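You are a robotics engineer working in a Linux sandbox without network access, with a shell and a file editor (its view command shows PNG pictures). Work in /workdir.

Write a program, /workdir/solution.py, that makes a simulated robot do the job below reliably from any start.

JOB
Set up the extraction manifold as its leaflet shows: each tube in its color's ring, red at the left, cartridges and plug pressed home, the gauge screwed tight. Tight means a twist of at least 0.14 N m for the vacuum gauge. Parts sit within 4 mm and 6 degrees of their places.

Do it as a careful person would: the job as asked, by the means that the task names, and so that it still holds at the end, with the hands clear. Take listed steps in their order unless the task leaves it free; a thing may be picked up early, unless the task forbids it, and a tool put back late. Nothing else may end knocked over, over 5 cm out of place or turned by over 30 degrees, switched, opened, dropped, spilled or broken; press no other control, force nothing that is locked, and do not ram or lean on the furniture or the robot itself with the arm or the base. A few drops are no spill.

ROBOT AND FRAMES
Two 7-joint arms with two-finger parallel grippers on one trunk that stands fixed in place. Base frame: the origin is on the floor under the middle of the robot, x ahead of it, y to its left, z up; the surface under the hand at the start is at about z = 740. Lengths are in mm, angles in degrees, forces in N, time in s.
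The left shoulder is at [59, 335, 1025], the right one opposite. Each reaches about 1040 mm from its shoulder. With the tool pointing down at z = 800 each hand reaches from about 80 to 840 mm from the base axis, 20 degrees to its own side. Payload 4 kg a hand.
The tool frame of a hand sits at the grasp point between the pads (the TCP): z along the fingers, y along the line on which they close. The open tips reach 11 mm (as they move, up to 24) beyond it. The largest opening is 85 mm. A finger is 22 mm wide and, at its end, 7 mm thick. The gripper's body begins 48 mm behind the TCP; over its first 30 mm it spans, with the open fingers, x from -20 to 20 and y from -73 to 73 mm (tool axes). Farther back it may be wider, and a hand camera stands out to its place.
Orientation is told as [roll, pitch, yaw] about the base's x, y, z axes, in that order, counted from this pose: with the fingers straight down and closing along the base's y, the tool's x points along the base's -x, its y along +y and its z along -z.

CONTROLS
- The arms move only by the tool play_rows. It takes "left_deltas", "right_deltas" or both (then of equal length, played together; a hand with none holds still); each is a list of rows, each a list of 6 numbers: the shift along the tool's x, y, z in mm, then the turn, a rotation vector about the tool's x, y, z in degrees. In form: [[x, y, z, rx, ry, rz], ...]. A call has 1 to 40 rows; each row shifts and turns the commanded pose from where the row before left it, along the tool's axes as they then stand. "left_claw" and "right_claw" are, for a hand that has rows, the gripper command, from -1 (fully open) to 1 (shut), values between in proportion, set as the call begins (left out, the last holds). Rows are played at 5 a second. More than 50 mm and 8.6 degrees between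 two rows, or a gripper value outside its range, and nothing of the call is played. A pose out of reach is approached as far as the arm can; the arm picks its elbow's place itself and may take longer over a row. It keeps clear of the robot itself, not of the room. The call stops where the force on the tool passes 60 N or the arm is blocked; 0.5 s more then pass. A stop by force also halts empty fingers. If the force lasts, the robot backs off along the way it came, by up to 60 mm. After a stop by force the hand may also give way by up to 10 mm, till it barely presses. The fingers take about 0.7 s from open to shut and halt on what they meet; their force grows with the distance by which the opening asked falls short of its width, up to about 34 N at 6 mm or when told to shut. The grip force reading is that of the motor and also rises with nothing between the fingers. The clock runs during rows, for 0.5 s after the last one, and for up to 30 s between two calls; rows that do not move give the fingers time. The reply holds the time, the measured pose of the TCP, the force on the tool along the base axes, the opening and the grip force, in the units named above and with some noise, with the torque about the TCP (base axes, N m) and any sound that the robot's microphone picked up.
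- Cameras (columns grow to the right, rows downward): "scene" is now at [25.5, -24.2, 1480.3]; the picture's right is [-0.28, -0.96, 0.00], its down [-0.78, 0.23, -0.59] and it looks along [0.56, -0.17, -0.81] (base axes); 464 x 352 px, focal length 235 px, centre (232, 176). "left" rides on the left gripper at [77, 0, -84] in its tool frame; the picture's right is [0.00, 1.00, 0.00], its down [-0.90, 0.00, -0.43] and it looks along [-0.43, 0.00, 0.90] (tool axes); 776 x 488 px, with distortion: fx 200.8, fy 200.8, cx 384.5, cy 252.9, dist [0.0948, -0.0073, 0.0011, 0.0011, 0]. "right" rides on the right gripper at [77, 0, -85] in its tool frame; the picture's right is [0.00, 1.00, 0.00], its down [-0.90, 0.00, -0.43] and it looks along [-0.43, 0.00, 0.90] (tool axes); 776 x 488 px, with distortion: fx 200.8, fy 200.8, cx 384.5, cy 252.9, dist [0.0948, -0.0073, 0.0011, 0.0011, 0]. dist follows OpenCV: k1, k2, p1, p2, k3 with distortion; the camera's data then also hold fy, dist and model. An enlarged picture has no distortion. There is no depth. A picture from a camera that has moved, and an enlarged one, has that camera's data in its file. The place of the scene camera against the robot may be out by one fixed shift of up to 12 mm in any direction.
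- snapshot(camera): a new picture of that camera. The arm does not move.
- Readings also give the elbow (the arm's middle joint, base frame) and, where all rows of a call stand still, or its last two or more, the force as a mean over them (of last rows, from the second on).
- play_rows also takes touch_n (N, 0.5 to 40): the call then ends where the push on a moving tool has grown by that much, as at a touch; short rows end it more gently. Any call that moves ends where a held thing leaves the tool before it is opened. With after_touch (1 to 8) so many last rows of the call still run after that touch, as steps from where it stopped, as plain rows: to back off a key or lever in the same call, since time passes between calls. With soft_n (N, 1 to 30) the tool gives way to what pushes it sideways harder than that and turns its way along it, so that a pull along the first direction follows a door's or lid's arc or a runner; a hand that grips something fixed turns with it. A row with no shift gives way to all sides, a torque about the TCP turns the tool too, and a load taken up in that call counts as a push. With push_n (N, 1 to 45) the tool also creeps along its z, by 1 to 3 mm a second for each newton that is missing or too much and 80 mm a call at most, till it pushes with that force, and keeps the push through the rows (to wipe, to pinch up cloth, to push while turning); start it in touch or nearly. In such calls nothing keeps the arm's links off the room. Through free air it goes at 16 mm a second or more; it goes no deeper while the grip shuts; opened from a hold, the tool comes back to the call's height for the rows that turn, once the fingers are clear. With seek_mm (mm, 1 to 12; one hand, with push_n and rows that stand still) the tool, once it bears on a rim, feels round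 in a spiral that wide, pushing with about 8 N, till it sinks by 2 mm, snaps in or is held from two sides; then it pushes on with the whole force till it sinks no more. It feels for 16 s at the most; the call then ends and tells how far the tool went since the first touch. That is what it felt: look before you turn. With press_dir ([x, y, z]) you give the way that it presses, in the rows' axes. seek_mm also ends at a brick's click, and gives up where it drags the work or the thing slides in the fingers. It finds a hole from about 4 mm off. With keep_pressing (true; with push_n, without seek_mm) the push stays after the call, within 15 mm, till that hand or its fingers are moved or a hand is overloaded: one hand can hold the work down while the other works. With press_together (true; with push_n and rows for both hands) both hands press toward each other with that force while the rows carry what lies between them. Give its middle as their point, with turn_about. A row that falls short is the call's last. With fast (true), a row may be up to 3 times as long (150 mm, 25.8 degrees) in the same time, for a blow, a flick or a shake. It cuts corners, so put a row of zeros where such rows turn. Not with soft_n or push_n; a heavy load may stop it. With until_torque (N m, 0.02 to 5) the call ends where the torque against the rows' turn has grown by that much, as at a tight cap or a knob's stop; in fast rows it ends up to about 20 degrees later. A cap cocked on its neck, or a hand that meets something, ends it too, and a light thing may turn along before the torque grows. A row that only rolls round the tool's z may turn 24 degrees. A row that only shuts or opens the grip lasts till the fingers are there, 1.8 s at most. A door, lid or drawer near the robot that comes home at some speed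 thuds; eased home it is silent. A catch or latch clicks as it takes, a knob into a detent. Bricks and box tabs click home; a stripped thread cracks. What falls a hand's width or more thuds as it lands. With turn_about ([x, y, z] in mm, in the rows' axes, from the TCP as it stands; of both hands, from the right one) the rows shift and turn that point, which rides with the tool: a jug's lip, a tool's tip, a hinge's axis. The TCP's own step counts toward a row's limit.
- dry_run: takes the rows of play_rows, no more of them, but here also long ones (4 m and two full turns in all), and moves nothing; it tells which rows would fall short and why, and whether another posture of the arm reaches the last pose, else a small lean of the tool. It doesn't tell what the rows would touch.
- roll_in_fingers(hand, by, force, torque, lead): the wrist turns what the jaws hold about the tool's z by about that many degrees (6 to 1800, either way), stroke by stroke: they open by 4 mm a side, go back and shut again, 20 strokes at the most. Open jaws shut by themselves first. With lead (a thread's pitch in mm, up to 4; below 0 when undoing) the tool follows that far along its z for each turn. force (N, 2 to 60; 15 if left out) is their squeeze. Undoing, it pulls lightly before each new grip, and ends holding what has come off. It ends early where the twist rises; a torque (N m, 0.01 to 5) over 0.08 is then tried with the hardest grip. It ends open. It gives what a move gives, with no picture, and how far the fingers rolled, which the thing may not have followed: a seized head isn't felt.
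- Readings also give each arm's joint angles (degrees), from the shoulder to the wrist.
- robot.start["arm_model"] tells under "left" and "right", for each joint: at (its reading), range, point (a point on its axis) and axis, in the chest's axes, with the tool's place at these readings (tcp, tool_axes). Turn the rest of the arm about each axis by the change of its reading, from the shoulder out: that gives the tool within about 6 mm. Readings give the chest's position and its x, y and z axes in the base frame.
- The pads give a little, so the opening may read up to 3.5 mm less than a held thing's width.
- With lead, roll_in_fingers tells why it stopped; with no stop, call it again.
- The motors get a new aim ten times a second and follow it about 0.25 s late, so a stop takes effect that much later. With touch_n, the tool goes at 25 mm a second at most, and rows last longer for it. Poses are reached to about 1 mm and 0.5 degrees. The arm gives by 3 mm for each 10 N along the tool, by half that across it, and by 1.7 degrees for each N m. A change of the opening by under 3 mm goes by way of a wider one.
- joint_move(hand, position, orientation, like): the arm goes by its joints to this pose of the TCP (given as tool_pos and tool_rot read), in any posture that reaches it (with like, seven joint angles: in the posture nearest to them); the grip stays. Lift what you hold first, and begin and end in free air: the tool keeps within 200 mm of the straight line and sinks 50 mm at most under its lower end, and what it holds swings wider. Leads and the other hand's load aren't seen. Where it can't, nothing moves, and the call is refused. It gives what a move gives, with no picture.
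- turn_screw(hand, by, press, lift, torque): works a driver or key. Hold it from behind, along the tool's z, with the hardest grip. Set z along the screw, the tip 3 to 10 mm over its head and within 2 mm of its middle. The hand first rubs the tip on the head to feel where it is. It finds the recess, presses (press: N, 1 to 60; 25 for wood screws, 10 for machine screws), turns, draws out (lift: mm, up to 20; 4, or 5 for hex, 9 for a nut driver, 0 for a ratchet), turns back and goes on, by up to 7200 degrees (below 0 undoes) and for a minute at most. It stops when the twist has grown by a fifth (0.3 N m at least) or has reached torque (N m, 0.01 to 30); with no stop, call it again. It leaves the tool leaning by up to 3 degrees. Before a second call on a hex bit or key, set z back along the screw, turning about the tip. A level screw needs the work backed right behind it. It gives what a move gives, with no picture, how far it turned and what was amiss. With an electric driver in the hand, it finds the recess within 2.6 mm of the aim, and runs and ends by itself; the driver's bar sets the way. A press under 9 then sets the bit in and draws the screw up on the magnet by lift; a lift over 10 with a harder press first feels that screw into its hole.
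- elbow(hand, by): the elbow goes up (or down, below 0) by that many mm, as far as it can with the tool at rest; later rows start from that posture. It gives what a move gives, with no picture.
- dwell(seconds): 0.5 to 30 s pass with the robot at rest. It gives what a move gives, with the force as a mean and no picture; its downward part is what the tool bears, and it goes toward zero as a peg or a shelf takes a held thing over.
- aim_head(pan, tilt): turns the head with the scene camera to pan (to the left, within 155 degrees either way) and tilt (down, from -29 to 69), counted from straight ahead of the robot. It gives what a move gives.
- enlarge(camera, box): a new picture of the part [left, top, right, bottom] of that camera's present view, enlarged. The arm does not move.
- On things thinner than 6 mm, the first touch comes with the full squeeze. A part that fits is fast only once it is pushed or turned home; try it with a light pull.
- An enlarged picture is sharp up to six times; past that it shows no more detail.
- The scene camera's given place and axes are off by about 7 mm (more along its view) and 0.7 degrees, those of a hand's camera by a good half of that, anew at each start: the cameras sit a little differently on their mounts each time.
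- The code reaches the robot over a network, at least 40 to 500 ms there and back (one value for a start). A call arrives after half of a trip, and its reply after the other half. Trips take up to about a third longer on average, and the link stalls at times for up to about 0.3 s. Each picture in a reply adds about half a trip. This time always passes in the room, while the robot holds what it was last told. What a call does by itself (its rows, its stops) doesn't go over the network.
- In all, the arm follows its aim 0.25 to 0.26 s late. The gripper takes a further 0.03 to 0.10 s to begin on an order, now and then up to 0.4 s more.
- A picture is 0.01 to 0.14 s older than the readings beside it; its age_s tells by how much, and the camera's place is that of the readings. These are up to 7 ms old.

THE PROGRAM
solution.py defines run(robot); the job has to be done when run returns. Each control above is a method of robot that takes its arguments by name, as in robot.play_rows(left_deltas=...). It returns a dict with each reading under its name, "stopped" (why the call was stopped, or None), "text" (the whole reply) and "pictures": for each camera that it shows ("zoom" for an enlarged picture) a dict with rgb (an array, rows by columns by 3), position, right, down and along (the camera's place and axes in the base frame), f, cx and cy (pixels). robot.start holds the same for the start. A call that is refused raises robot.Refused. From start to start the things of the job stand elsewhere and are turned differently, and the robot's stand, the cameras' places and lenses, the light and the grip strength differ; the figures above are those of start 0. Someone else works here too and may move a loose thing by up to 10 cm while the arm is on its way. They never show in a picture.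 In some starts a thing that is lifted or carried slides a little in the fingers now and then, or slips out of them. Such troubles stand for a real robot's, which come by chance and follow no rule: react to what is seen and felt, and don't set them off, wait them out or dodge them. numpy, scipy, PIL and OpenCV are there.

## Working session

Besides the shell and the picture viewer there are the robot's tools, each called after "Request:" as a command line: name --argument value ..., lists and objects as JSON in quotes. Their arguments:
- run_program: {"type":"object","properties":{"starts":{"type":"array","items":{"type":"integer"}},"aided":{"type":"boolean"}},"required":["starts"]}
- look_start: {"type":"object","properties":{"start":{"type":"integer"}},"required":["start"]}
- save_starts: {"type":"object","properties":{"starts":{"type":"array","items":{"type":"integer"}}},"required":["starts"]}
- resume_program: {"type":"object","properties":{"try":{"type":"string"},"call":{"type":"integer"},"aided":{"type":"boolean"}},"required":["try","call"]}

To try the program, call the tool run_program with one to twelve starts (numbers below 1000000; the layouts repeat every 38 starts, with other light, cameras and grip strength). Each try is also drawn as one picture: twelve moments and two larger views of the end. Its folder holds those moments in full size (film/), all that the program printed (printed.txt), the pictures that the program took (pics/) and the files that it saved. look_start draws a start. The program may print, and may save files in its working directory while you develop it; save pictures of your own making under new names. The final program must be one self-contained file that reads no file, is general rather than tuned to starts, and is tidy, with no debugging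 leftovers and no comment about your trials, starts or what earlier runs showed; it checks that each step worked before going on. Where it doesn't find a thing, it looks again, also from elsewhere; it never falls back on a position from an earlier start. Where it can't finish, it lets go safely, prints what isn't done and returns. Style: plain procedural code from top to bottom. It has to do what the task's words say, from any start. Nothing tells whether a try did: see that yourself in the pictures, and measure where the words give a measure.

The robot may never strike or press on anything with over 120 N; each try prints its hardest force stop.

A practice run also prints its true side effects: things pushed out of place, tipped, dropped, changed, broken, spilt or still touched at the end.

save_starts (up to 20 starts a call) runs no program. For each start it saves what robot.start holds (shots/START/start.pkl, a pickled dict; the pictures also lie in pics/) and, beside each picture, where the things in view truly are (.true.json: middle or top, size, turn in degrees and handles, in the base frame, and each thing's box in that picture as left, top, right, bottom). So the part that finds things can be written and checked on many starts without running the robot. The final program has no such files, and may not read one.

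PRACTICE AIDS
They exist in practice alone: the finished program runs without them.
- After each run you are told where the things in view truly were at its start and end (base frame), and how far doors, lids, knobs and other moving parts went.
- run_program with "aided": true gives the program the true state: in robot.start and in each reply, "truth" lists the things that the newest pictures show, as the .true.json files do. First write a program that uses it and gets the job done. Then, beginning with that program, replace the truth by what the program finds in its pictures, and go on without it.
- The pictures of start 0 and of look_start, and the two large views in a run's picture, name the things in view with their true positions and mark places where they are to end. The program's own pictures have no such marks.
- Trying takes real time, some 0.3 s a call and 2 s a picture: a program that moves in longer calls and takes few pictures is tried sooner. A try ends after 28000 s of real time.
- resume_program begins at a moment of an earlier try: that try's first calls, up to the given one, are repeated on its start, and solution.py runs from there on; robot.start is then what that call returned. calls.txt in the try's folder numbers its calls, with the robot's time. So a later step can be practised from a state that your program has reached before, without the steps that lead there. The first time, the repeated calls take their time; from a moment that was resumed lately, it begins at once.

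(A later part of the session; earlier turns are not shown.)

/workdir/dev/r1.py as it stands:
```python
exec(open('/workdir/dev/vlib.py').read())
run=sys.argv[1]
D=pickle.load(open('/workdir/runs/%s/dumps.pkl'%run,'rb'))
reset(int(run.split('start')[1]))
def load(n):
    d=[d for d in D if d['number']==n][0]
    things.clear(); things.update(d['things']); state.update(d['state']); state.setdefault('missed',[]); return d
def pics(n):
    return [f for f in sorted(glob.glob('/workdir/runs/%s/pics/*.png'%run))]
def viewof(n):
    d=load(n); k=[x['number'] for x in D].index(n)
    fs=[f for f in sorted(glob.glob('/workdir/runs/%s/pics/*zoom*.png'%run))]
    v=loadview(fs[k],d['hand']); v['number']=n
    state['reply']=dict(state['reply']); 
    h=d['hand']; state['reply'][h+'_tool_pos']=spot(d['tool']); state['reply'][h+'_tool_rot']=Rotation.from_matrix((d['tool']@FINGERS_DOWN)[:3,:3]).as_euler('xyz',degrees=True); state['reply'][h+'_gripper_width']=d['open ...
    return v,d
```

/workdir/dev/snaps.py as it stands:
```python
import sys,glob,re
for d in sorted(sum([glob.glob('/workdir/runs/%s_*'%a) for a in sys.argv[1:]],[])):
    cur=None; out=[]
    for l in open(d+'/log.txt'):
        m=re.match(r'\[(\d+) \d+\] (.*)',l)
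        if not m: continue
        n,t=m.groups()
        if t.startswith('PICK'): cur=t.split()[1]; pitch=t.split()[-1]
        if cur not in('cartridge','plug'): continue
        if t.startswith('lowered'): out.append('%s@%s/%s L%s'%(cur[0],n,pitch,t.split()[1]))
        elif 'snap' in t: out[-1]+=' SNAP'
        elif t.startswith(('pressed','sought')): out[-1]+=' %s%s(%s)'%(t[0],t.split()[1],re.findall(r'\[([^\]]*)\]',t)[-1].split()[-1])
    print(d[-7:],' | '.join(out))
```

```bash
cd /workdir; cat src/60_move.py; cat dev/devtail.py; cat dev/lga.sh dev/lg.sh dev/tr.py
```

```text
# ---------------------------------------------------------------- moving and looking

PARKING = {"left": (400, 490, 1080), "right": (400, -620, 1080)}
OUTLOOKS = {    # for each hand: where its camera stands, what it looks at, and how it is turned
    "right": [((450, -380, 1160), (590, -400), -30), ((450, -30, 1160), (570, -90), -90),
              ((620, -200, 1160), (570, -150), -180), ((550, -490, 1140), (560, -370), 90)],
    "left": [((420, -90, 1160), (500, -60), 90), ((520, 150, 1160), (680, 140), 30),
             ((620, 10, 1160), (560, 20), 180), ((630, 290, 1120), (660, 130), -90)]}


def note(reply):
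    """Keeps a reply's readings and sounds, and notices when the held thing has left the fingers."""
    state["reply"] = reply
    state["calls"] += 1  # dev
    heard = [line for line in reply["text"].splitlines() if line.startswith("heard")]
    state["heard"] += " ".join(heard)
    state["stale"] |= any("thud" in line for line in heard)
    if heard or reply["stopped"]: log("  !", heard, (reply["stopped"] or "")[:110])  # dev
    if state["held"]:
        name, hand = state["held"], state["hand"]
        things[name] = tool_pose(hand) @ state["grip"]
        if reading(hand, "gripper_width") < 0.6 * state["width"]:
            state["held"] = None
            del things[name]
            raise lost(f"the {name} has slipped out of the fingers")
    return reply


def play(hand, rows, claw=None, **options):
    options[hand + "_deltas"] = [[float(value) for value in row] for row in rows]
    if claw is not None:
        options[hand + "_claw"] = float(claw)
    reply = state["robot"].play_rows(**options)
    state["reply"] = reply
    if reply["stopped"] or "push_n" in options or "until_torque" in options:
        state["aim"][hand] = tool_pose(hand)
    return note(reply)


def follow(hand, poses, **options):
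    """Plays a row for each pose."""
    rows = [step_between(a, b) for a, b in zip([state["aim"][hand], *poses], poses)]
    state["aim"][hand] = poses[-1]
    return play(hand, rows, **options)


def glide(hand, pose, stride=25, **options):
    start = state["aim"][hand]
    step = step_between(start, pose)
    count = int(min(max(norm(step[:3]) / stride, norm(step[3:]) / 6), 39)) + 1
    return follow(hand, [start @ nudge(step * (k + 1) / count) for k in range(count)], **options)


def set_fingers(hand, width):
    """Opens the fingers to a width, or shuts them with their whole force at 0."""
    play(hand, [np.zeros(6)], claw=np.clip((42.3 - width) / 43, -1, 1) if width else 1)


def swing(hand, pose, joints):
    """Moves by the joints; a path that bows far from the straight line, or is refused, is taken in halves."""
    start = reading(hand, "joint angles")
    path = chain(hand, np.linspace(start, joints, 13))
    points = spot(path)
    bow, sag = norm(points - np.linspace(points[0], points[-1], 13)).max(), min(points[[0, -1], 2]) - points[:, 2].min()
    if bow > 150 or sag > 30 or not try_joint_move(hand, pose, joints):
        if np.abs(joints - start).max() < 20:
            glide(hand, pose, touch_n=8)
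        else:
            swing(hand, path[6], (start + joints) / 2)
            if np.abs(joints - reading(hand, "joint angles")).max() > 0.8 * np.abs(joints - start).max():
                raise Setback("the arm cannot get there")
            swing(hand, pose, joints)
    if np.abs(reading(hand, "joint angles") - joints).max() > 15: log("posture", reading(hand, "joint angles"), joints)  # dev
    if norm(step_between(tool_pose(hand), pose)) > 8:
        raise lost("the arm was held up on its way")


def try_joint_move(hand, pose, joints):
    angles = Rotation.from_matrix((pose @ FINGERS_DOWN)[:3, :3]).as_euler("xyz", degrees=True)
    try:
        state["reply"] = state["robot"].joint_move(hand=hand, position=spot(pose).tolist(),
                                                   orientation=angles.tolist(), like=joints.tolist())
    except state["robot"].Refused:
        log("REFUSED", hand, reading(hand, "joint angles"), joints, spot(pose))  # dev
        return False
    state["aim"][hand] = tool_pose(hand) if state["reply"]["stopped"] else pose
    note(state["reply"])
    return True


def travel(hand, pose, joints):
    route = plan_route(hand, (pose, joints))
    if not route:
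        glide(hand, shift(z=50) @ tool_pose(hand), touch_n=3)
        raise Setback("there is no clear way for the hand")
    for stop in route:
        swing(hand, *stop)


def park(hand):
    if norm(spot(tool_pose(hand)) - PARKING[hand]) > 30:
        poses = shift(*PARKING[hand]) @ SPINS @ FINGERS_DOWN
        travel(hand, *nearest_posture(hand, poses, reading(hand, "joint angles")))


def other_than(hand):
    return HANDS[1 - HANDS.index(hand)]


def look(hand, point, radius):
    """An enlarged view of what lies within a radius of a point."""
    lens, camera = state["lens"][hand]
    local = carry(inverse(tool_pose(hand) @ camera), [point])[0]
    half = np.clip(lens["f"] * radius / local[2], 70, 250) * np.array([1, 0.63])
    centre = np.clip(local[:2] / local[2] * lens["f"] + (lens["cx"], lens["cy"]), half,
                     np.array(lens["rgb"].shape[1::-1]) - half)
    box = np.r_[centre - half, centre + half].astype(int).tolist()
    state["calls"] += 1  # dev
    view = new_view(hand, state["robot"].enlarge(camera=hand, box=box)["pictures"]["zoom"])
    view["number"] = state["calls"]; dump(view)  # dev
    return view


def fingers_of(hand):
    """For each finger, points whose hull it is."""
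    balls = hand_balls(reading(hand, "gripper_width"))[:2 * len(FINGER), None]
    skin = balls[..., :3] + balls[..., 3:] * np.vstack([np.eye(3), -np.eye(3)])
    return list(carry(tool_pose(hand), skin.reshape(2, -1, 3)))


def past_fingers(view):
    """The view without what the fingers and the held thing hide."""
    bodies = fingers_of(view["hand"])
    if state["held"] and view["hand"] == state["hand"]:
        bodies += [carry(things[state["held"]], hull) for hull in hulls(kind_of(state["held"]))]
    return covered(view, bodies)


def side_views(points, tools, radius):
    """The free hand's view of the held thing and its goal, if it can get one."""
    hand = other_than(state["hand"])
    goal = plan_side_view(hand, points, tools)
    if not goal:
        return []
    try:
        travel(hand, *goal)
    except Setback:
        park(hand)
        return []
    log("side view %.2f" % abs(unit(spot(goal[0] @ state["lens"][hand][1]) - points[0]) @ tools[0][:3, 1]), spot(goal[0]), "tilt %.0f" % (180 - tilt_of(goal[0])))  # dev
    view = past_fingers(look(hand, np.mean(points, 0), radius))
    nearer = [name for name in state["placed"] if "cartridge" in name
              and project(view, spot(things[name], z=40))[1] < project(view, points[0])[1]]
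    bodies = [carry(things[name], hull) for name in nearer for hull in hulls("cartridge")]
    return [covered(view, bodies + fingers_of(state["hand"]))]


def look_from(hand, eye, target, yaw):
    """Brings a hand's camera to a place and returns its view of a point on the bench; no view if out of reach."""
    sight = unit(np.subtract(target, eye))
    camera = nudge(np.r_[eye, Rotation.align_vectors([sight], [-UP])[0].as_rotvec(degrees=True)])
    turns = np.array([0, -20, 20, -50, 50, -90, 90])
    poses = camera @ turn("z", yaw + turns) @ FINGERS_DOWN @ turn("y", 8) @ shift(-77, 0, 85)
    goal = nearest_posture(hand, poses, reading(hand, "joint angles"), np.abs(turns) / 8)
    if not goal:
        return []
    travel(hand, *goal)
    return [past_fingers(look(hand, target, 1.05 * norm(np.subtract(target, eye))))]


def survey():
    """Looks over the bench with the free hands; while a thing is missing, again from further round."""
    views = []
    for spread in (0, 1):
        for hand in ("right", "left") if state["hand"] == "right" else HANDS:
            if not (state["held"] and hand == state["hand"]):
                park(other_than(hand))
                for eye, target, yaw in OUTLOOKS[hand]:
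                    out = spread * np.r_[np.subtract(target, (560, -70)), 0]
                    views += look_from(hand, eye + 0.3 * out - spread * np.array([50, 0, 30]),
                                       (*target, TABLE + 20) + 0.7 * out, yaw)
        if not state["calibrated"]:
            state["calibrated"] = calibrate(views)
            search_leaflet(views)
        missing = refresh(views)
        log("survey", spread, "missing", missing, *["\n  %s %s %.0f %.0f" % (name, spot(pose), tilt_of(pose), yaw_of(pose)) for name, pose in things.items()])  # dev
        if not missing:
            break
    state["stale"] = False


np.set_printoptions(suppress=True, precision=1, linewidth=220)
LOG = []
def log(*a):
    if not LOG: LOG.append(open("log.txt", "w"))
    print("[%d %.0f]" % (state.get("calls", 0), state["reply"]["t"] if "reply" in state else 0), *a, file=LOG[0], flush=True)
DUMPS = []
TRUTH = [None]
def save_dumps():
    import pickle
    pickle.dump(DUMPS, open("dumps.pkl", "wb"))
def dump(view):
    import copy
    DUMPS.append(copy.deepcopy({"number": view["number"], "hand": view["hand"], "things": things, "tool": tool_pose(view["hand"]), "opening": reading(view["hand"], "gripper_width"),
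                  "joints": reading(view["hand"], "joint angles"), "truth": TRUTH[0], "fits": [],
                  "state": {k: v for k, v in state.items() if k not in ("robot", "reply", "lens")}}))
    save_dumps()
def note_fit(view, name, pose):
    [d for d in DUMPS if d["number"] == view["number"]][0]["fits"].append((name, pose.copy()))
class Spy:
    def __init__(self, robot): self.robot = robot
    def __getattr__(self, name): return getattr(self.robot, name)
    def enlarge(self, **k):
        reply = self.robot.enlarge(**k); TRUTH[0] = reply.get("truth"); return reply
plain_run = run
def run(robot):
    import traceback
    try: plain_run(Spy(robot))
    except Exception: log(traceback.format_exc()); raise
    save_dumps()
    log("END cpu %.0f" % time.process_time(), len(state["placed"]), state["tight"])
# lga.sh run from to [width]: full log between call numbers
awk -v a=$2 -v b=$3 '/^\[/{n=substr($1,2)+0} n>=a&&n<=b' /workdir/runs/$1/log.txt | grep -v -e route -e '\] stroke' -e 'force on the tool changed' | cut -c1-${4:-150}
# lg.sh run from to : terse log between call numbers
awk -v a=$2 -v b=$3 '/^\[/{n=substr($1,2)+0} n>=a&&n<=b' /workdir/runs/$1/log.txt | grep -v -e '^  ' -e route -e 'put cost' -e 'force on the tool changed' -e '\] refresh' -e '\]     \[' -e '\] search' -e 'side view' -e '\] stroke' | cut -c1-${4:-150}
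# tr.py run name from to : truth of a thing over the dumps
import sys,pickle
D=pickle.load(open('/workdir/runs/%s/dumps.pkl'%sys.argv[1],'rb'))
for d in D:
    if int(sys.argv[3])<=d['number']<=int(sys.argv[4]):
        t=d['truth']
        if isinstance(t,dict): t=sum([v if isinstance(v,list) else [] for v in t.values()],[])
        print(d['number'],d['hand'],[[v for k,v in x.items() if k not in('name','box') and 'size' not in k and 'box' not in k] for x in t or [] if sys.argv[2] in str(x.get('name'))])
```

```bash
cd /workdir; ls runs/023_start50 runs/023_start50/pics | head -30; grep -n -e SETBACK -e PICK -e '!' runs/023_start50/log.txt | grep -v 'force on the tool changed' | cut -c1-170 | head -70
```

```text
runs/023_start50:
calls.txt
dumps.pkl
film
film.png
log.txt
pics
printed.txt
solution.py

runs/023_start50/pics:
000_left.json
000_left.png
000_right.json
000_right.png
000_scene.json
000_scene.png
004_zoom.json
004_zoom.png
007_zoom.json
007_zoom.png
009_zoom.json
009_zoom.png
012_zoom.json
012_zoom.png
016_zoom.json
016_zoom.png
019_zoom.json
019_zoom.png
022_zoom.json
52:[18 50] PICK rack right cost 3.1 w 24.0 tilt 0 part [ 715.8 -193.2  740.1] pitch 0
67:[40 119] PICK red tube right cost 2.3 w 16.0 tilt 20 part [655.6 147.3 745.1] pitch -20
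82:[63 170] PICK yellow tube right cost 2.0 w 16.0 tilt 10 part [567.2 147.5 744.7] pitch -10
97:[87 225] PICK green tube right cost 2.8 w 16.0 tilt 30 part [699.4 147.1 744.5] pitch -30
112:[111 282] PICK blue tube right cost 2.4 w 16.0 tilt 20 part [611.5 147.4 744.9] pitch -20
127:[134 341] PICK lid left cost 1.8 w 26.0 tilt 8 part [674.3 272.6 739.7] pitch 8
142:[158 392] PICK cartridge 2 left cost 2.4 w 15.6 tilt 39 part [698.5 100.8 744.5] pitch -40
156:[177 445]   ! ['heard: snap'] 
159:[182 452] PICK cartridge 4 left cost 2.5 w 15.6 tilt 39 part [610.7 101.7 744.3] pitch -40
173:[200 502]   ! ['heard: snap'] 
176:[205 508] PICK cartridge 3 left cost 4.3 w 15.6 tilt 3 part [572.9 -40.8 747. ] pitch -90
191:[227 580]   ! ['heard: snap'] 
194:[232 587] PICK cartridge 1 left cost 9.2 w 15.6 tilt 27 part [512.   55.4 746.8] pitch -60
214:[258 683] SETBACK the cartridge 1 does not go in
224:[270 713] SETBACK something is in the way of the cartridge 1
292:[291 771] SETBACK the lid is not in sight
369:[309 824] SETBACK the lid is not in sight
446:[327 878] SETBACK the lid is not in sight
523:[345 930] SETBACK the lid is not in sight
600:[363 984] SETBACK the lid is not in sight
677:[381 1037] SETBACK the lid is not in sight
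754:[399 1090] SETBACK the lid is not in sight
831:[417 1143] SETBACK the lid is not in sight
908:[435 1197] SETBACK the lid is not in sight
985:[453 1250] SETBACK the lid is not in sight
1062:[471 1304] SETBACK the lid is not in sight
1139:[489 1357] SETBACK the lid is not in sight
1162:[517 1427]   ! ['heard: snap'] 
```

```bash
cd /workdir; grep -n -e SETBACK -e PICK -e '!' runs/023_start40/log.txt | grep -v 'force on the tool changed' | cut -c1-170 | head -70
```

```text
52:[18 44] PICK rack right cost 3.3 w 24.0 tilt 8 part [ 625.4 -387.6  740. ] pitch -8
67:[40 101] PICK red tube right cost 2.5 w 16.0 tilt 10 part [605.6  97.3 744.7] pitch -10
82:[63 154] PICK yellow tube right cost 2.0 w 16.0 tilt 10 part [517.6  97.7 745. ] pitch -10
97:[86 201] PICK green tube right cost 2.2 w 16.0 tilt 10 part [649.7  98.1 745.2] pitch -10
112:[109 248] PICK blue tube right cost 2.4 w 16.0 tilt 10 part [561.3  97.9 744.5] pitch -10
127:[132 297] PICK lid right cost 0.7 w 26.0 tilt 0 part [ 638.  -195.6  739.9] pitch 0
142:[155 339] PICK cartridge 2 right cost 2.4 w 15.6 tilt 41 part [649.6  51.7 744.7] pitch -40
156:[174 390]   ! ['heard: snap'] 
159:[179 396] PICK cartridge 1 right cost 2.4 w 15.6 tilt 41 part [607.   52.  744.6] pitch -40
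176:[203 448] PICK cartridge 3 right cost 3.0 w 22.0 tilt 13 part [561.5  51.3 744.5] pitch -10
190:[222 493]   ! ['heard: snap'] 
193:[227 498] PICK cartridge 4 right cost 3.9 w 15.6 tilt 8 part [440.4 121.4 747.5] pitch -80
210:[253 554] PICK plug right cost 3.1 w 16.0 tilt 40 part [743.2  38.3 739.6] pitch -40
226:[279 609] PICK gauge left cost 2.4 w 40.0 tilt 10 part [742.2 187.2 740.8] pitch -10
281:[380 818]   ! [] stopped in row 9 (left hand): the torque grew by the amount asked; the commanded pose is now the measured one
333:[447 930] PICK cartridge 2 left cost 2.3 w 15.6 tilt 28 part [409.4 -97.3 866. ] pitch -30
345:[460 956] SETBACK the lid is not where it was
413:[480 1009] SETBACK the lid is not in sight
490:[498 1059] SETBACK the lid is not in sight
567:[516 1108] SETBACK the lid is not in sight
644:[534 1158] SETBACK the lid is not in sight
721:[552 1208] SETBACK the lid is not in sight
798:[570 1257] SETBACK the lid is not in sight
875:[588 1307] SETBACK the lid is not in sight
952:[606 1356] SETBACK the lid is not in sight
1029:[624 1406] SETBACK the lid is not in sight
1106:[642 1456] SETBACK the lid is not in sight
1183:[660 1506] SETBACK the lid is not in sight
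1260:[678 1555] SETBACK the lid is not in sight
1264:[681 1568]   ! ['heard: pop, pop'] 
```

```bash
cd /workdir; bash dev/lga.sh 023_start50 232 275 190; python dev/tr.py 023_start50 lid 200 290
```

```text
[232 587] confirm cartridge 3 1.00 1.00 [-0.3  0.1  1.2  0.1 -0.2  0. ] 232
[232 587] PICK cartridge 1 left cost 9.2 w 15.6 tilt 27 part [512.   55.4 746.8] pitch -60
[238 607] track cartridge 1 [[1.6, 1.0]] [-0.1 -0.2  0. ] 238
[240 614] at cartridge 1 [ 0.1 -0.3  1.7 -0.1  0.1 -0.2] [ 0.3 -0.5 -0.1] opening 27.6
[241 615] grip 15.2 40.0 [ 0.3  0.  -0.2]
[242 617] put cost 5.4
[243 620] REFUSED left [ 12.8  44.8 -20.2  52.1  -3.2 106.9 140.3] [ 15.   40.6 -22.1  77.6 -53.   59.  -76.9] [ 468.5 -172.  1055.6]
[247 639] side view 0.60 [ 378.8 -313.  1039.9] tilt 60
[249 639] held held cartridge [[1.3, 0.8], [0.79, 0.43]] [40 14 25 25 28 31 39 29 14 14] 0 [-0.4  0.  -0.3 -0.2 -0.   0.4] 248
[249 639] track lid [[0.81, 0.27], [1.08, 0.57]] [ 0.3 -0.1  0. ] 248
[252 650] lowered 8.3 off [0.1 0.1] [ 0.  -0.8 -0.4] True
[253 654] pressed 4.9 [-0.6  1.   0.5] True
[254 672] sought 3.1 [1.5 0.1] [-2.3  1.5  8.8]
[256 677] pressed 2.9 [0.7 0.4 1.1] True
[258 683] SETBACK the cartridge 1 does not go in
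[258 683] put cost inf
[258 683] put cost 6.1
[264 702] side view 0.77 [ 622.7  -86.3 1041.9] tilt 48
[266 702] held held cartridge [[0.89, 1.0], [0.96, 0.6]] [43  2  6 29 43 43 42 21 13  5] 4 [-0.   0.1  0.8  0.2 -0.8 -0.5] 265
[269 710] lowered 20.3 off [-0.1 -0.4] [-0.3 -0.2  0. ] True
[270 713] SETBACK something is in the way of the cartridge 1
205 left [[[521.0, -216.0, 844.0], -47.0, 0, [817.0, 871.0]]]
211 left [[[521.0, -216.0, 844.0], -47.0, 0, [817.0, 871.0]]]
222 right [[[521.0, -216.0, 844.0], -47.0, 0, [817.0, 871.0]]]
223 left [[[521.0, -216.0, 844.0], -47.0, 0, [817.0, 871.0]]]
232 left [[[520.0, -216.0, 844.0], -47.0, 0, [817.0, 871.0]]]
238 left [[[520.0, -216.0, 844.0], -47.0, 0, [817.0, 871.0]]]
248 right [[[520.0, -216.0, 844.0], -47.0, 0, [817.0, 871.0]]]
249 left [[[520.0, -216.0, 844.0], -47.0, 0, [817.0, 871.0]]]
265 right [[[512.0, 90.0, 805.0], -43.0, 95, [738.0, 872.0]]]
266 left [[[511.0, 90.0, 805.0], -43.0, 95, [738.0, 872.0]]]
275 right [[[419.0, 517.0, 1042.0], 0.0, 61, [991.0, 1093.0]]]
278 right [[[419.0, 517.0, 1042.0], 0.0, 60, [991.0, 1093.0]]]
280 right [[[419.0, 517.0, 1042.0], 0.0, 60, [990.0, 1093.0]]]
282 right [[[419.0, 517.0, 1042.0], 0.0, 60, [990.0, 1093.0]]]
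284 right [[[419.0, 517.0, 1042.0], 0.0, 60, [990.0, 1093.0]]]
287 right [[[419.0, 517.0, 1041.0], 0.0, 60, [990.0, 1093.0]]]
289 right [[[419.0, 517.0, 1041.0], 0.0, 59, [989.0, 1093.0]]]
```

```bash
cd /workdir; bash dev/lga.sh 023_start40 179 256 170;  bash dev/lga.sh 023_start40 420 465 170; python dev/tr.py 023_start40 lid 150 480
```

```text
[179 396] confirm cartridge 2 1.15 1.00 [ 0.5 -0.1 -0.7  0.4 -0.5  0. ] 179
[179 396] PICK cartridge 1 right cost 2.4 w 15.6 tilt 41 part [607.   52.  744.6] pitch -40
[184 409] track cartridge 1 [[1.21, 1.0]] [-0.3 -0.7  0. ] 184
[186 415] at cartridge 1 [-0.5  0.2 -0.8 -0.  -0.   0. ] [ 0.6 -0.2 -0.2] opening 27.6
[187 416] grip 15.1 28.0 [-1.6  0.6  0.5]
[188 418] put cost 0.3
[192 428] side view 0.94 [421.4  69.1 961.3] tilt 68
[194 428] held held cartridge [[0.69, 1.0], [1.07, 0.6]] [ 9 14  7 18 22 41 27  4 -3 -3] 5 [-1.3  0.   2.4  0.1  0.2 -0.1] 193
[194 428] track lid [[0.84, 0.75], [0.7, 0.78]] [-0.1 -0.5 -0.1] 193
[197 438] lowered 6.7 off [-0.4  0.8] [-1.1  0.   0.2] True
[198 442] pressed -1.3 [-0.9 -0.1  0.2] True
[203 448] confirm cartridge 1 1.25 1.00 [-1.2 -0.4 -0.2  0.1  1.1  0. ] 203
[203 448] PICK cartridge 3 right cost 3.0 w 22.0 tilt 13 part [561.5  51.3 744.5] pitch -10
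[208 459] track cartridge 3 [[1.4, 1.0]] [ 0.  -0.4  0. ] 208
[210 464] at cartridge 3 [-0.3  0.2 -0.6 -0.   0.1  0.3] [ 0.2  0.1 -0.1] opening 34.0
[211 466] grip 21.5 27.5 [ 0.7 -0.3  2. ]
[212 468] put cost 0.5
[216 478] side view 0.76 [393.8 182.3 980. ] tilt 68
[218 478] held held cartridge [[0.72, 1.0], [1.02, 0.77]] [52  0  4  4 49 52 43  5  3 -7] 5 [-0.9  0.2  0.1  0.4 -0.6 -0.1] 217
[218 478] track lid [[1.03, 0.54], [0.88, 0.68]] [ 0.4 -0.1 -0. ] 217
[221 488] lowered 7.1 off [0.3 0.4] [ 0.4 -0.3  1.1] True
[222 493]   ! ['heard: snap'] 
[222 493] pressed -0.5 [ 0.2  0.6 10.8] False
[227 498] confirm cartridge 3 1.13 1.00 [ 0.8 -0.4 -0.5 -0.2 -0.2  0. ] 227
[227 498] PICK cartridge 4 right cost 3.9 w 15.6 tilt 8 part [440.4 121.4 747.5] pitch -80
[233 510] track cartridge 4 [[1.52, 1.0]] [-0.  -0.3  0. ] 233
[235 516] at cartridge 4 [-0.2 -0.6 -0.2  0.1 -0.1  0.1] [0.4 0.2 0.6] opening 27.6
[236 517] grip 16.0 27.6 [-0.7  0.   1. ]
[237 519] put cost 0.7
[242 534] side view 0.80 [449.4  12.4 961.1] tilt 68
[244 534] held held cartridge [[0.68, 0.9], [1.27, 0.49]] [41  0 14  6 41 41 30 -2 -1 -5] 5 [ 0.3 -0.1  1.3 -0.  -0.8  0.5] 243
[244 534] track lid [[0.23, 0.13], [0.91, 0.25]] [-0.6  1.1  0. ] 243
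[247 544] lowered 8.3 off [-0.2  0.5] [-0.8  1.  -1.1] True
[248 549] pressed 0.6 [-0.1  1.8  0.5] True
[253 554] confirm cartridge 4 0.98 1.00 [-0.6  0.1 -0.6 -0.2  0.   0. ] 253
[253 554] PICK plug right cost 3.1 w 16.0 tilt 40 part [743.2  38.3 739.6] pitch -40
[425 871] twist 1082 0.410 [ 1.6  0.8 -0.6]
[447 930] refresh tank [[0.95, 1.46]]
[447 930]     [ 364.9 -138.   740.5] tilt 0.0 [0.2 1.  0. ] False False
[447 930] refresh holder [[1.01, 5.9]]
[447 930]     [610.1  72.8 740. ] tilt 0.0 [ 0.3 -0.4 -0. ] False False
[447 930] refresh lid [[0.9, 1.71], [0.94, 1.79]]
[447 930]     [ 364.8 -139.   817.3] tilt 0.0 [ 0.4 -1.1 -0. ] True True
[447 930] refresh cartridge 1 [[0.94, 2.32]]
[447 930]     [ 351.9 -148.6  865.7] tilt 0.3 [1.3 2.9 4.9] True False
[447 930] refresh cartridge 2 [[1.09, 2.17]]
[447 930]     [409.4 -97.3 866. ] tilt 2.3 [1.8 3.9 5.3] True False
[447 930] refresh cartridge 3 [[1.14, 2.16]]
[447 930]     [ 381.1 -124.8  866.1] tilt 0.6 [1.9 1.6 5.3] True False
[447 930] refresh cartridge 4 [[0.93, 2.1]]
[447 930]     [ 321.  -177.4  859.9] tilt 0.5 [-1.1 -0.7 -0.9] True True
[447 930] refresh plug [[1.06, 5.0]]
[447 930]     [448.6 -28.3 780.6] tilt 5.8 [-0.1  1.9 -1.4] True True
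[447 930] refresh gauge [[0.79, 5.11]]
[447 930]     [481.8 -68.4 782.4] tilt 1.5 [-2.3  0.6 -4.6] True True
[447 930] survey 0 missing [] 
  leaflet [ 770.3 -180.   744.5] 60 0 
  tank [ 364.9 -138.   740.5] 0 41 
  holder [610.1  72.8 740. ] 0 -90 
  rack [ 365.6 -139.6  755.2] 0 42 
  lid [ 364.8 -139.   817.3] 0 41 
  red tube [ 323.  -177.4  759.2] 0 -108 
  yellow tube [ 351.4 -152.2  759.2] 0 12 
  green tube [ 379.8 -127.   759.2] 0 87 
  blue tube [ 408.3 -101.8  759.2] 0 -78 
  cartridge 1 [ 351.9 -148.6  865.7] 0 -39 
  cartridge 2 [409.4 -97.3 866. ] 2 -112 
  cartridge 3 [ 381.1 -124.8  866.1] 1 135 
  cartridge 4 [ 322.1 -176.7  860.8] 0 101 
  plug [448.7 -30.2 782. ] 0 86 
  gauge [484.1 -69.  787. ] 0 -68
[447 930] PICK cartridge 2 left cost 2.3 w 15.6 tilt 28 part [409.4 -97.3 866. ] pitch -30
[451 941] track cartridge 2 [[1.06, 1.0]] [ 4.1  0.9 -0. ] 451
[453 946] at cartridge 2 [-0.  -0.3 -0.3  0.   0.1  0. ] [ 0.1 -0.9 -0.6] opening 27.6
[454 948] grip 15.0 28.1 [-0.1 -0.3  1.1]
[455 950] put cost 0.4
[458 956] side view 0.91 [ 518.8 -244.6 1015.1] tilt 70
[460 956] held held cartridge [[0.79, 1.0], [0.44, 0.61]] [ 7 -4  9 -2 11 12 16 18 14  8] 7 [-3.   0.7  5.7 -0.6 13.1 -0.2] 459
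[460 956] track lid [[0.06, 0.81], [0.08, 0.67]] [-1.   1.9  0. ] 459
[460 956] SETBACK the lid is not where it was
155 right [[[365.0, -139.0, 844.0], -139.0, 0, [817.0, 871.0]]]
161 right [[[365.0, -139.0, 844.0], -139.0, 0, [817.0, 871.0]]]
169 left [[[365.0, -139.0, 844.0], -139.0, 0, [817.0, 871.0]]]
170 right [[[365.0, -139.0, 844.0], -139.0, 0, [817.0, 871.0]]]
179 right [[[365.0, -139.0, 844.0], -139.0, 0, [817.0, 871.0]]]
184 right [[[365.0, -139.0, 844.0], -139.0, 0, [817.0, 871.0]]]
193 left [[[365.0, -139.0, 844.0], -139.0, 0, [817.0, 871.0]]]
194 right [[[365.0, -139.0, 844.0], -139.0, 0, [817.0, 871.0]]]
203 right [[[365.0, -139.0, 844.0], -139.0, 0, [817.0, 871.0]]]
208 right [[[365.0, -139.0, 844.0], -139.0, 0, [817.0, 871.0]]]
217 left [[[365.0, -139.0, 844.0], -139.0, 0, [817.0, 871.0]]]
218 right [[[365.0, -139.0, 844.0], -139.0, 0, [817.0, 871.0]]]
227 right [[[365.0, -139.0, 844.0], -139.0, 0, [817.0, 871.0]]]
233 right [[[365.0, -139.0, 844.0], -139.0, 0, [817.0, 871.0]]]
243 left [[[365.0, -139.0, 844.0], -139.0, 0, [817.0, 871.0]]]
244 right [[[365.0, -139.0, 844.0], -139.0, 0, [817.0, 871.0]]]
253 right [[[365.0, -139.0, 844.0], -139.0, 0, [817.0, 871.0]]]
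260 right [[[365.0, -139.0, 844.0], -139.0, 0, [817.0, 871.0]]]
269 left [[[365.0, -139.0, 844.0], -139.0, 0, [817.0, 871.0]]]
270 right [[[365.0, -139.0, 844.0], -139.0, 0, [817.0, 871.0]]]
279 right [[[365.0, -139.0, 844.0], -139.0, 0, [817.0, 871.0]]]
285 left [[[365.0, -139.0, 844.0], -139.0, 0, [817.0, 871.0]]]
294 right [[[365.0, -139.0, 844.0], -139.0, 0, [817.0, 871.0]]]
295 left [[[365.0, -139.0, 844.0], -139.0, 0, [817.0, 871.0]]]
302 left [[[365.0, -139.0, 844.0], -139.0, 0, [817.0, 871.0]]]
308 left [[[365.0, -139.0, 844.0], -139.0, 0, [817.0, 871.0]]]
431 left [[[365.0, -139.0, 844.0], -139.0, 0, [817.0, 871.0]]]
433 left [[[365.0, -139.0, 844.0], -139.0, 0, [817.0, 871.0]]]
435 left [[[365.0, -139.0, 844.0], -139.0, 0, [817.0, 871.0]]]
437 left [[[365.0, -139.0, 844.0], -139.0, 0, [817.0, 871.0]]]
440 right [[[365.0, -139.0, 844.0], -139.0, 0, [817.0, 871.0]]]
443 right [[[365.0, -139.0, 844.0], -139.0, 0, [817.0, 871.0]]]
445 right [[[365.0, -139.0, 844.0], -139.0, 0, [817.0, 871.0]]]
447 right [[[365.0, -139.0, 844.0], -139.0, 0, [817.0, 871.0]]]
451 left [[[365.0, -139.0, 844.0], -139.0, 0, [817.0, 871.0]]]
459 right [[[345.0, -100.0, 928.0], -137.0, 22, [865.0, 991.0]]]
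460 left [[[345.0, -100.0, 928.0], -137.0, 22, [865.0, 991.0]]]
464 right [[[401.0, 488.0, 966.0], -118.0, 51, [870.0, 1061.0]]]
467 right [[[401.0, 488.0, 966.0], -119.0, 51, [870.0, 1061.0]]]
469 right [[[401.0, 488.0, 966.0], -119.0, 51, [870.0, 1061.0]]]
471 right [[[401.0, 488.0, 966.0], -119.0, 51, [870.0, 1061.0]]]
473 right [[[400.0, 488.0, 966.0], -119.0, 51, [870.0, 1061.0]]]
476 right [[[400.0, 489.0, 966.0], -119.0, 51, [870.0, 1061.0]]]
478 right [[[400.0, 489.0, 965.0], -119.0, 51, [870.0, 1061.0]]]
480 right [[[400.0, 489.0, 965.0], -119.0, 51, [870.0, 1061.0]]]
```

```bash
cd /workdir; awk '/^\[/{n=substr($1,2)+0} n>=249&&n<=259' runs/023_start50/log.txt | cut -c1-220; sed -n 248,262p runs/023_start50/calls.txt | cut -c1-250; python dev/tr.py 023_start50 cartridge 240 270; python dev/snaps.py 023 | head -80
```

```text
[249 639] held held cartridge [[1.3, 0.8], [0.79, 0.43]] [40 14 25 25 28 31 39 29 14 14] 0 [-0.4  0.  -0.3 -0.2 -0.   0.4] 248
[249 639] track lid [[0.81, 0.27], [1.08, 0.57]] [ 0.3 -0.1  0. ] 248
[252 650]   ! [] stopped in row 12 (left hand): the force on the tool changed by as much as was asked; the commanded pose now l
[252 650] lowered 8.3 off [0.1 0.1] [ 0.  -0.8 -0.4] True
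[253 654]   ! [] stopped in row 19 (left hand): the force on the tool changed by as much as was asked; the commanded pose now l
[253 654] pressed 4.9 [-0.6  1.   0.5] True
[254 672] sought 3.1 [1.5 0.1] [-2.3  1.5  8.8]
[256 677]   ! [] stopped in row 16 (left hand): the force on the tool changed by as much as was asked; the commanded pose now l
[256 677] pressed 2.9 [0.7 0.4 1.1] True
[258 683] SETBACK the cartridge 1 does not go in
[258 683] put cost inf
[258 683] put cost 6.1
[258 683] route 0
[259 688] route 2
248 639.2 s enlarge
249 639.8 s enlarge
250 642.0 s play_rows
251 646.4 s play_rows
252 649.7 s play_rows
253 654.3 s play_rows
254 671.7 s play_rows
255 672.8 s play_rows
256 677.0 s play_rows
257 678.4 s dwell
258 682.8 s play_rows
259 688.1 s joint_move
260 689.7 s joint_move
261 693.0 s joint_move
262 696.3 s joint_move
248 right [[[463.0, -189.0, 1008.0], -1.0, 0, [970.0, 1046.0]], [[559.0, -258.0, 899.0], -90.0, 0, [861.0, 936.0]], [[533.0, -230.0, 899.0], -23.0, 0, [861.0, 936.0]], [[481.0, -174.0, 899.0], -121.0, 0, [861.0, 936.0]]]
249 left [[[463.0, -189.0, 1008.0], -1.0, 0, [970.0, 1046.0]], [[559.0, -258.0, 899.0], -90.0, 0, [861.0, 936.0]], [[533.0, -230.0, 899.0], -23.0, 0, [861.0, 936.0]], [[481.0, -174.0, 899.0], -121.0, 0, [861.0, 936.0]]]
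265 right [[[458.0, 61.0, 810.0], -43.0, 87, [795.0, 825.0]], [[514.0, 14.0, 783.0], -36.0, 95, [766.0, 801.0]], [[487.0, 39.0, 795.0], -45.0, 95, [780.0, 810.0]], [[434.0, 88.0, 817.0], 59.0, 95, [803.0, 831.0]]]
266 left [[[458.0, 61.0, 810.0], -43.0, 87, [795.0, 825.0]], [[514.0, 14.0, 783.0], -36.0, 95, [766.0, 801.0]], [[487.0, 39.0, 795.0], -45.0, 95, [780.0, 810.0]], [[434.0, 88.0, 817.0], 59.0, 95, [803.0, 831.0]]]
start38 c@173/-40 L6.6 SNAP p-0.4(8.) | c@196/-40 L7.5 SNAP p-0.7(7.) | c@222/-80 L8.2 SNAP p0.5(8.1) | c@248/100 L-1.0 | c@272/-40 L8.6 SNAP p0.9(7.4) | p@299/120 L1.2 SNAP | p@344/50 L-0.8 p-1.0(7.4)
start39 c@173/-40 L7.2 SNAP p-0.7(7.4) | c@198/-40 L7.5 SNAP p0.0(9.) | c@223/80 L8.3 SNAP p0.7(10.3) | c@250/-70 L8.0 SNAP p-0.2(9.9) SNAP | p@277/-40 L-1.0 p-1.1(5.5)
start40 c@173/-40 L8.1 SNAP p-0.5(9.9) | c@197/-40 L6.7 SNAP p-1.3(0.2) | c@221/-10 L7.1 SNAP p-0.5(10.8) | c@247/-80 L8.3 SNAP p0.6(0.5) SNAP | p@273/-40 L-1.5 p-1.6(5.1)
start42 c@215/-40 L7.7 SNAP p0.1(7.4) | c@243/-50 L7.6 SNAP p0.4(9.9) | c@267/-20 L7.4 SNAP p0.1(8.3) | c@291/-60 L6.6 SNAP p-0.8(8.7) | p@337/-30 L-0.5 SNAP p-1.4(6.8)
start43 c@173/-40 L6.5 SNAP p-1.0(8.3) | c@198/-40 L6.6 SNAP p-0.7(7.) | c@225/-50 L6.8 SNAP p-0.6(8.4) | c@249/-50 L7.9 SNAP p1.2(6.2) | p@293/110 L-2.1 SNAP | p@316/-50 L-0.7 p-0.9(7.9)
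start44 c@179/-40 L7.4 SNAP p-0.6(8.3) | c@205/-60 L6.3 SNAP p-1.4(8.4) | c@231/80 L7.9 SNAP p0.0(7.8) | c@256/-70 L8.0 SNAP p0.3(9.1) SNAP | p@281/-50 L-1.4 p-1.5(5.1)
start46 c@173/-40 L7.3 SNAP p0.4(6.8) | c@197/-70 L6.3 SNAP p-0.5(7.3) | c@223/80 L9.0 SNAP p0.6(1.1) | c@250/-70 L7.1 SNAP p-0.7(8.6) | p@275/3 L1.9 | p@300/-40 L2.0 SNAP p-0.6(10.4)
start47 c@199/-60 L7.0 SNAP p-1.0(11.) | c@225/-90 L9.0 SNAP p1.4(0.5) | c@250/-80 L8.4 SNAP p0.9(1.) | c@278/-100 L11.0 SNAP p0.9(1.4) | p@304/-20 L4.8 SNAP p0.5(7.)
start49 c@173/-40 L6.4 SNAP p-0.3(7.2) | c@199/-40 L6.4 SNAP p0.4(6.5) | c@226/-60 L6.9 SNAP p-0.1(7.6) | c@253/90 L7.1 SNAP p-0.3(9.1) | p@327/-50 L1.1 p-0.6(6.8) SNAP p-1.3(10.3)
start50 c@176/-40 L8.0 SNAP p0.7(8.) | c@199/-40 L7.9 SNAP p0.7(6.6) | c@226/-90 L8.8 SNAP p1.0(7.8) | c@252/-60 L8.3 p4.9(0.5) s3.1(8.8) p2.9(1.1) | c@269/-60 L20.3 | c@497/-60 L54.6 | c@508/-60 L21.4 SNAP | c@518/-60 L58.3
start52 c@174/-40 L7.2 SNAP p0.0(7.5) | c@198/-40 L7.4 SNAP p0.1(8.3) | c@223/-40 L7.6 SNAP p-0.1(9.9) | c@247/-30 L7.4 SNAP p0.6(6.2) SNAP | p@272/-20 L-0.6 p-0.6(7.5)
start53 c@169/-60 L-2.1 | c@213/-40 L7.0 SNAP p1.5(6.3) | c@238/-40 L7.3 SNAP p-0.3(6.5) | c@264/-70 L7.3 SNAP p-0.4(6.7) | c@290/50 L6.0 SNAP p0.1(7.6) | p@316/-40 L-0.6 SNAP p-1.6(8.)
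```

```bash
cd /workdir; cat dev/sh.py; python dev/sh.py 023_start50 248 249 265 266
```

```text
# sh.py run n1 n2 ... : overlays of fits, montage -> /tmp/m.png ; prints truth vs belief
exec(open('/workdir/dev/r1.py').read())
ims=[]
for a in sys.argv[2:]:
    n=int(a); v,d=viewof(n)
    items=[(("held "*(nm==state["held"]))+kind_of(nm),p) for nm,p in d['fits']]
    im=overlay(v,items); cv2.putText(im,str(n),(5,20),0,0.7,(255,255,0),2); ims.append(im)
H=max(i.shape[0] for i in ims); W=max(i.shape[1] for i in ims); cols=2 if len(ims)>1 else 1
out=np.zeros((H*((len(ims)+cols-1)//cols),W*cols,3),np.uint8)
for k,i in enumerate(ims): out[k//cols*H:k//cols*H+i.shape[0],k%cols*W:k%cols*W+i.shape[1]]=i
Image.fromarray(out).save('/tmp/m.png'); print(out.shape)
(974, 1552, 3)
```

View /tmp/m.png

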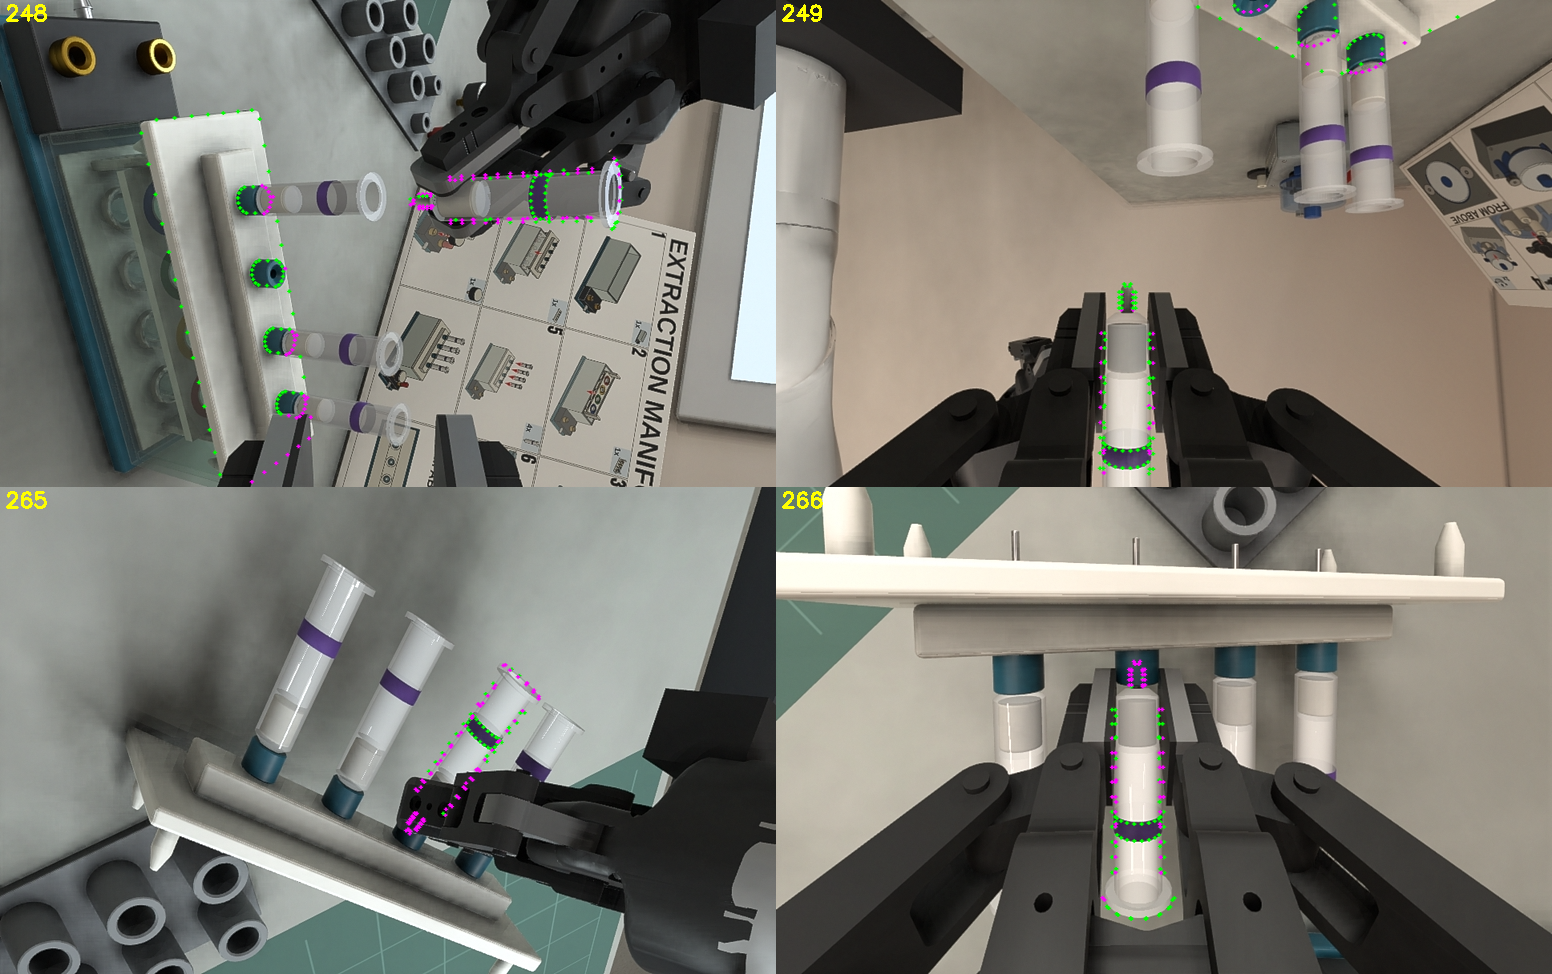

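```bash
cd /workdir; for s in 38 39 42 43 44 46 47 49 52 53; do echo "== $s"; grep -B3 SETBACK runs/023_start$s/log.txt | grep -v -e route -e 'force on the tool' -e '^--' | cut -c1-140; done
```

```text
== 38
[308 675] track plug [[1.22, 1.0]] [-5.1 -0.7  0. ] 308
[308 675] SETBACK the plug has moved
== 39
[291 720] track gauge [[1.21, 1.0]] [-0.5 -0.5 -0. ] 291
[293 726] at gauge [-0.4  0.2  0.  -0.3 -0.2  0.1] [ 0.1 -0.2 -0.6] opening 52.0
[294 728] grip 0.0 19.4 [0.4 0.3 0.1]
[297 732] SETBACK the fingers did not get hold of the gauge
== 42
[42 132] track rack [[0.0, 0.98]] [-0.   0.2  0. ] 42
[42 132] SETBACK the rack is not where it was
[233 544] side view 0.85 [ 595.4 -138.  1039.1] tilt 58
[235 544] held held cartridge [[0.92, 1.0], [0.62, 0.45]] [13  8 11 15 15 27 29 13 13  9] 5 [ 1.9 -0.2 -4.1 -0.   1.7  0.2] 234
[235 544] track lid [[1.01, 0.46], [0.64, 0.62]] [ 0.8 -2.  -0.1] 234
[235 544] SETBACK the cartridge 3 has slid in the fingers
[292 679]   ! ['heard: snap'] 
[292 679] pressed -0.8 [-2.7 -0.7  8.7] False
[297 684] confirm cartridge 4 0.39 1.00 [-0.1  2.4 -0.   0.9  0.   0. ] 297
[297 684] SETBACK the cartridge 4 may not sit in its place
== 43
[250 571]   ! ['heard: snap'] 
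[250 571] pressed 1.2 [-0.8 -0.8  6.2] False
[255 576] confirm cartridge 4 0.50 1.00 [ 0.1 -0.4  1.2 -0.4 -0.1  0. ] 255
[255 576] SETBACK the cartridge 4 may not sit in its place
== 44
[31 100] side view 0.77 [616.8 131.6 985.7] tilt 58
[33 100] held held rack [[0.9, 0.88], [0.92, 1.0]] [ 30 -13  -6  14 106 105  15  16  13   2] 4 [-0.4 -0.1 -0.1  0.  -4.6  0.1] 32
[33 100] track tank [[1.02, 0.89], [0.74, 0.91]] [0.4 0.  0.3] 32
[33 100] SETBACK the rack has slid in the fingers
== 46
== 47
[23 70] track rack [[0.02, 0.91]] [ 0.2 -0.2  0. ] 23
[23 70] SETBACK the rack is not where it was
== 49
[254 557]   ! ['heard: snap'] 
[254 557] pressed -0.3 [-1.1  0.   9.1] False
[259 562] confirm cartridge 3 0.59 1.00 [-0.   0.5 -0.7 -0.2 -0.1 -0. ] 259
[259 562] SETBACK the cartridge 3 may not sit in its place
[283 626] track plug [[1.18, 1.0]] [ 0.1 -0.5  0. ] 283
[285 631] at plug [ 0.6 -0.3  0.1  0.2  0.1  0.1] [-0.1 -0.1 -0.9] opening 28.0
[286 632] grip 0.0 25.6 [ 0.  -0.2 -1. ]
[289 636] SETBACK the fingers did not get hold of the plug
== 52
== 53
[125 334] track rack [[0.83, 0.3], [1.01, 0.55]] [ 0.5 -0.2  0. ] 124
[128 345] lowered 18.8 off [-0.5 -0. ] [-0.6  0.1  0.7] True
[129 349] SETBACK the blue tube does not go in
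[157 422] side view 0.75 [ 543.4 -238.9  965.7] tilt 47
[159 422] held held cartridge [[0.91, 1.0], [0.68, 0.57]] [18  9  7 17 33 34 13  7  1  0] 5 [-0.3  0.2  1.5 -0.1 -6.4 -0.1] 158
[159 422] SETBACK the cartridge 4 has slid in the fingers
```

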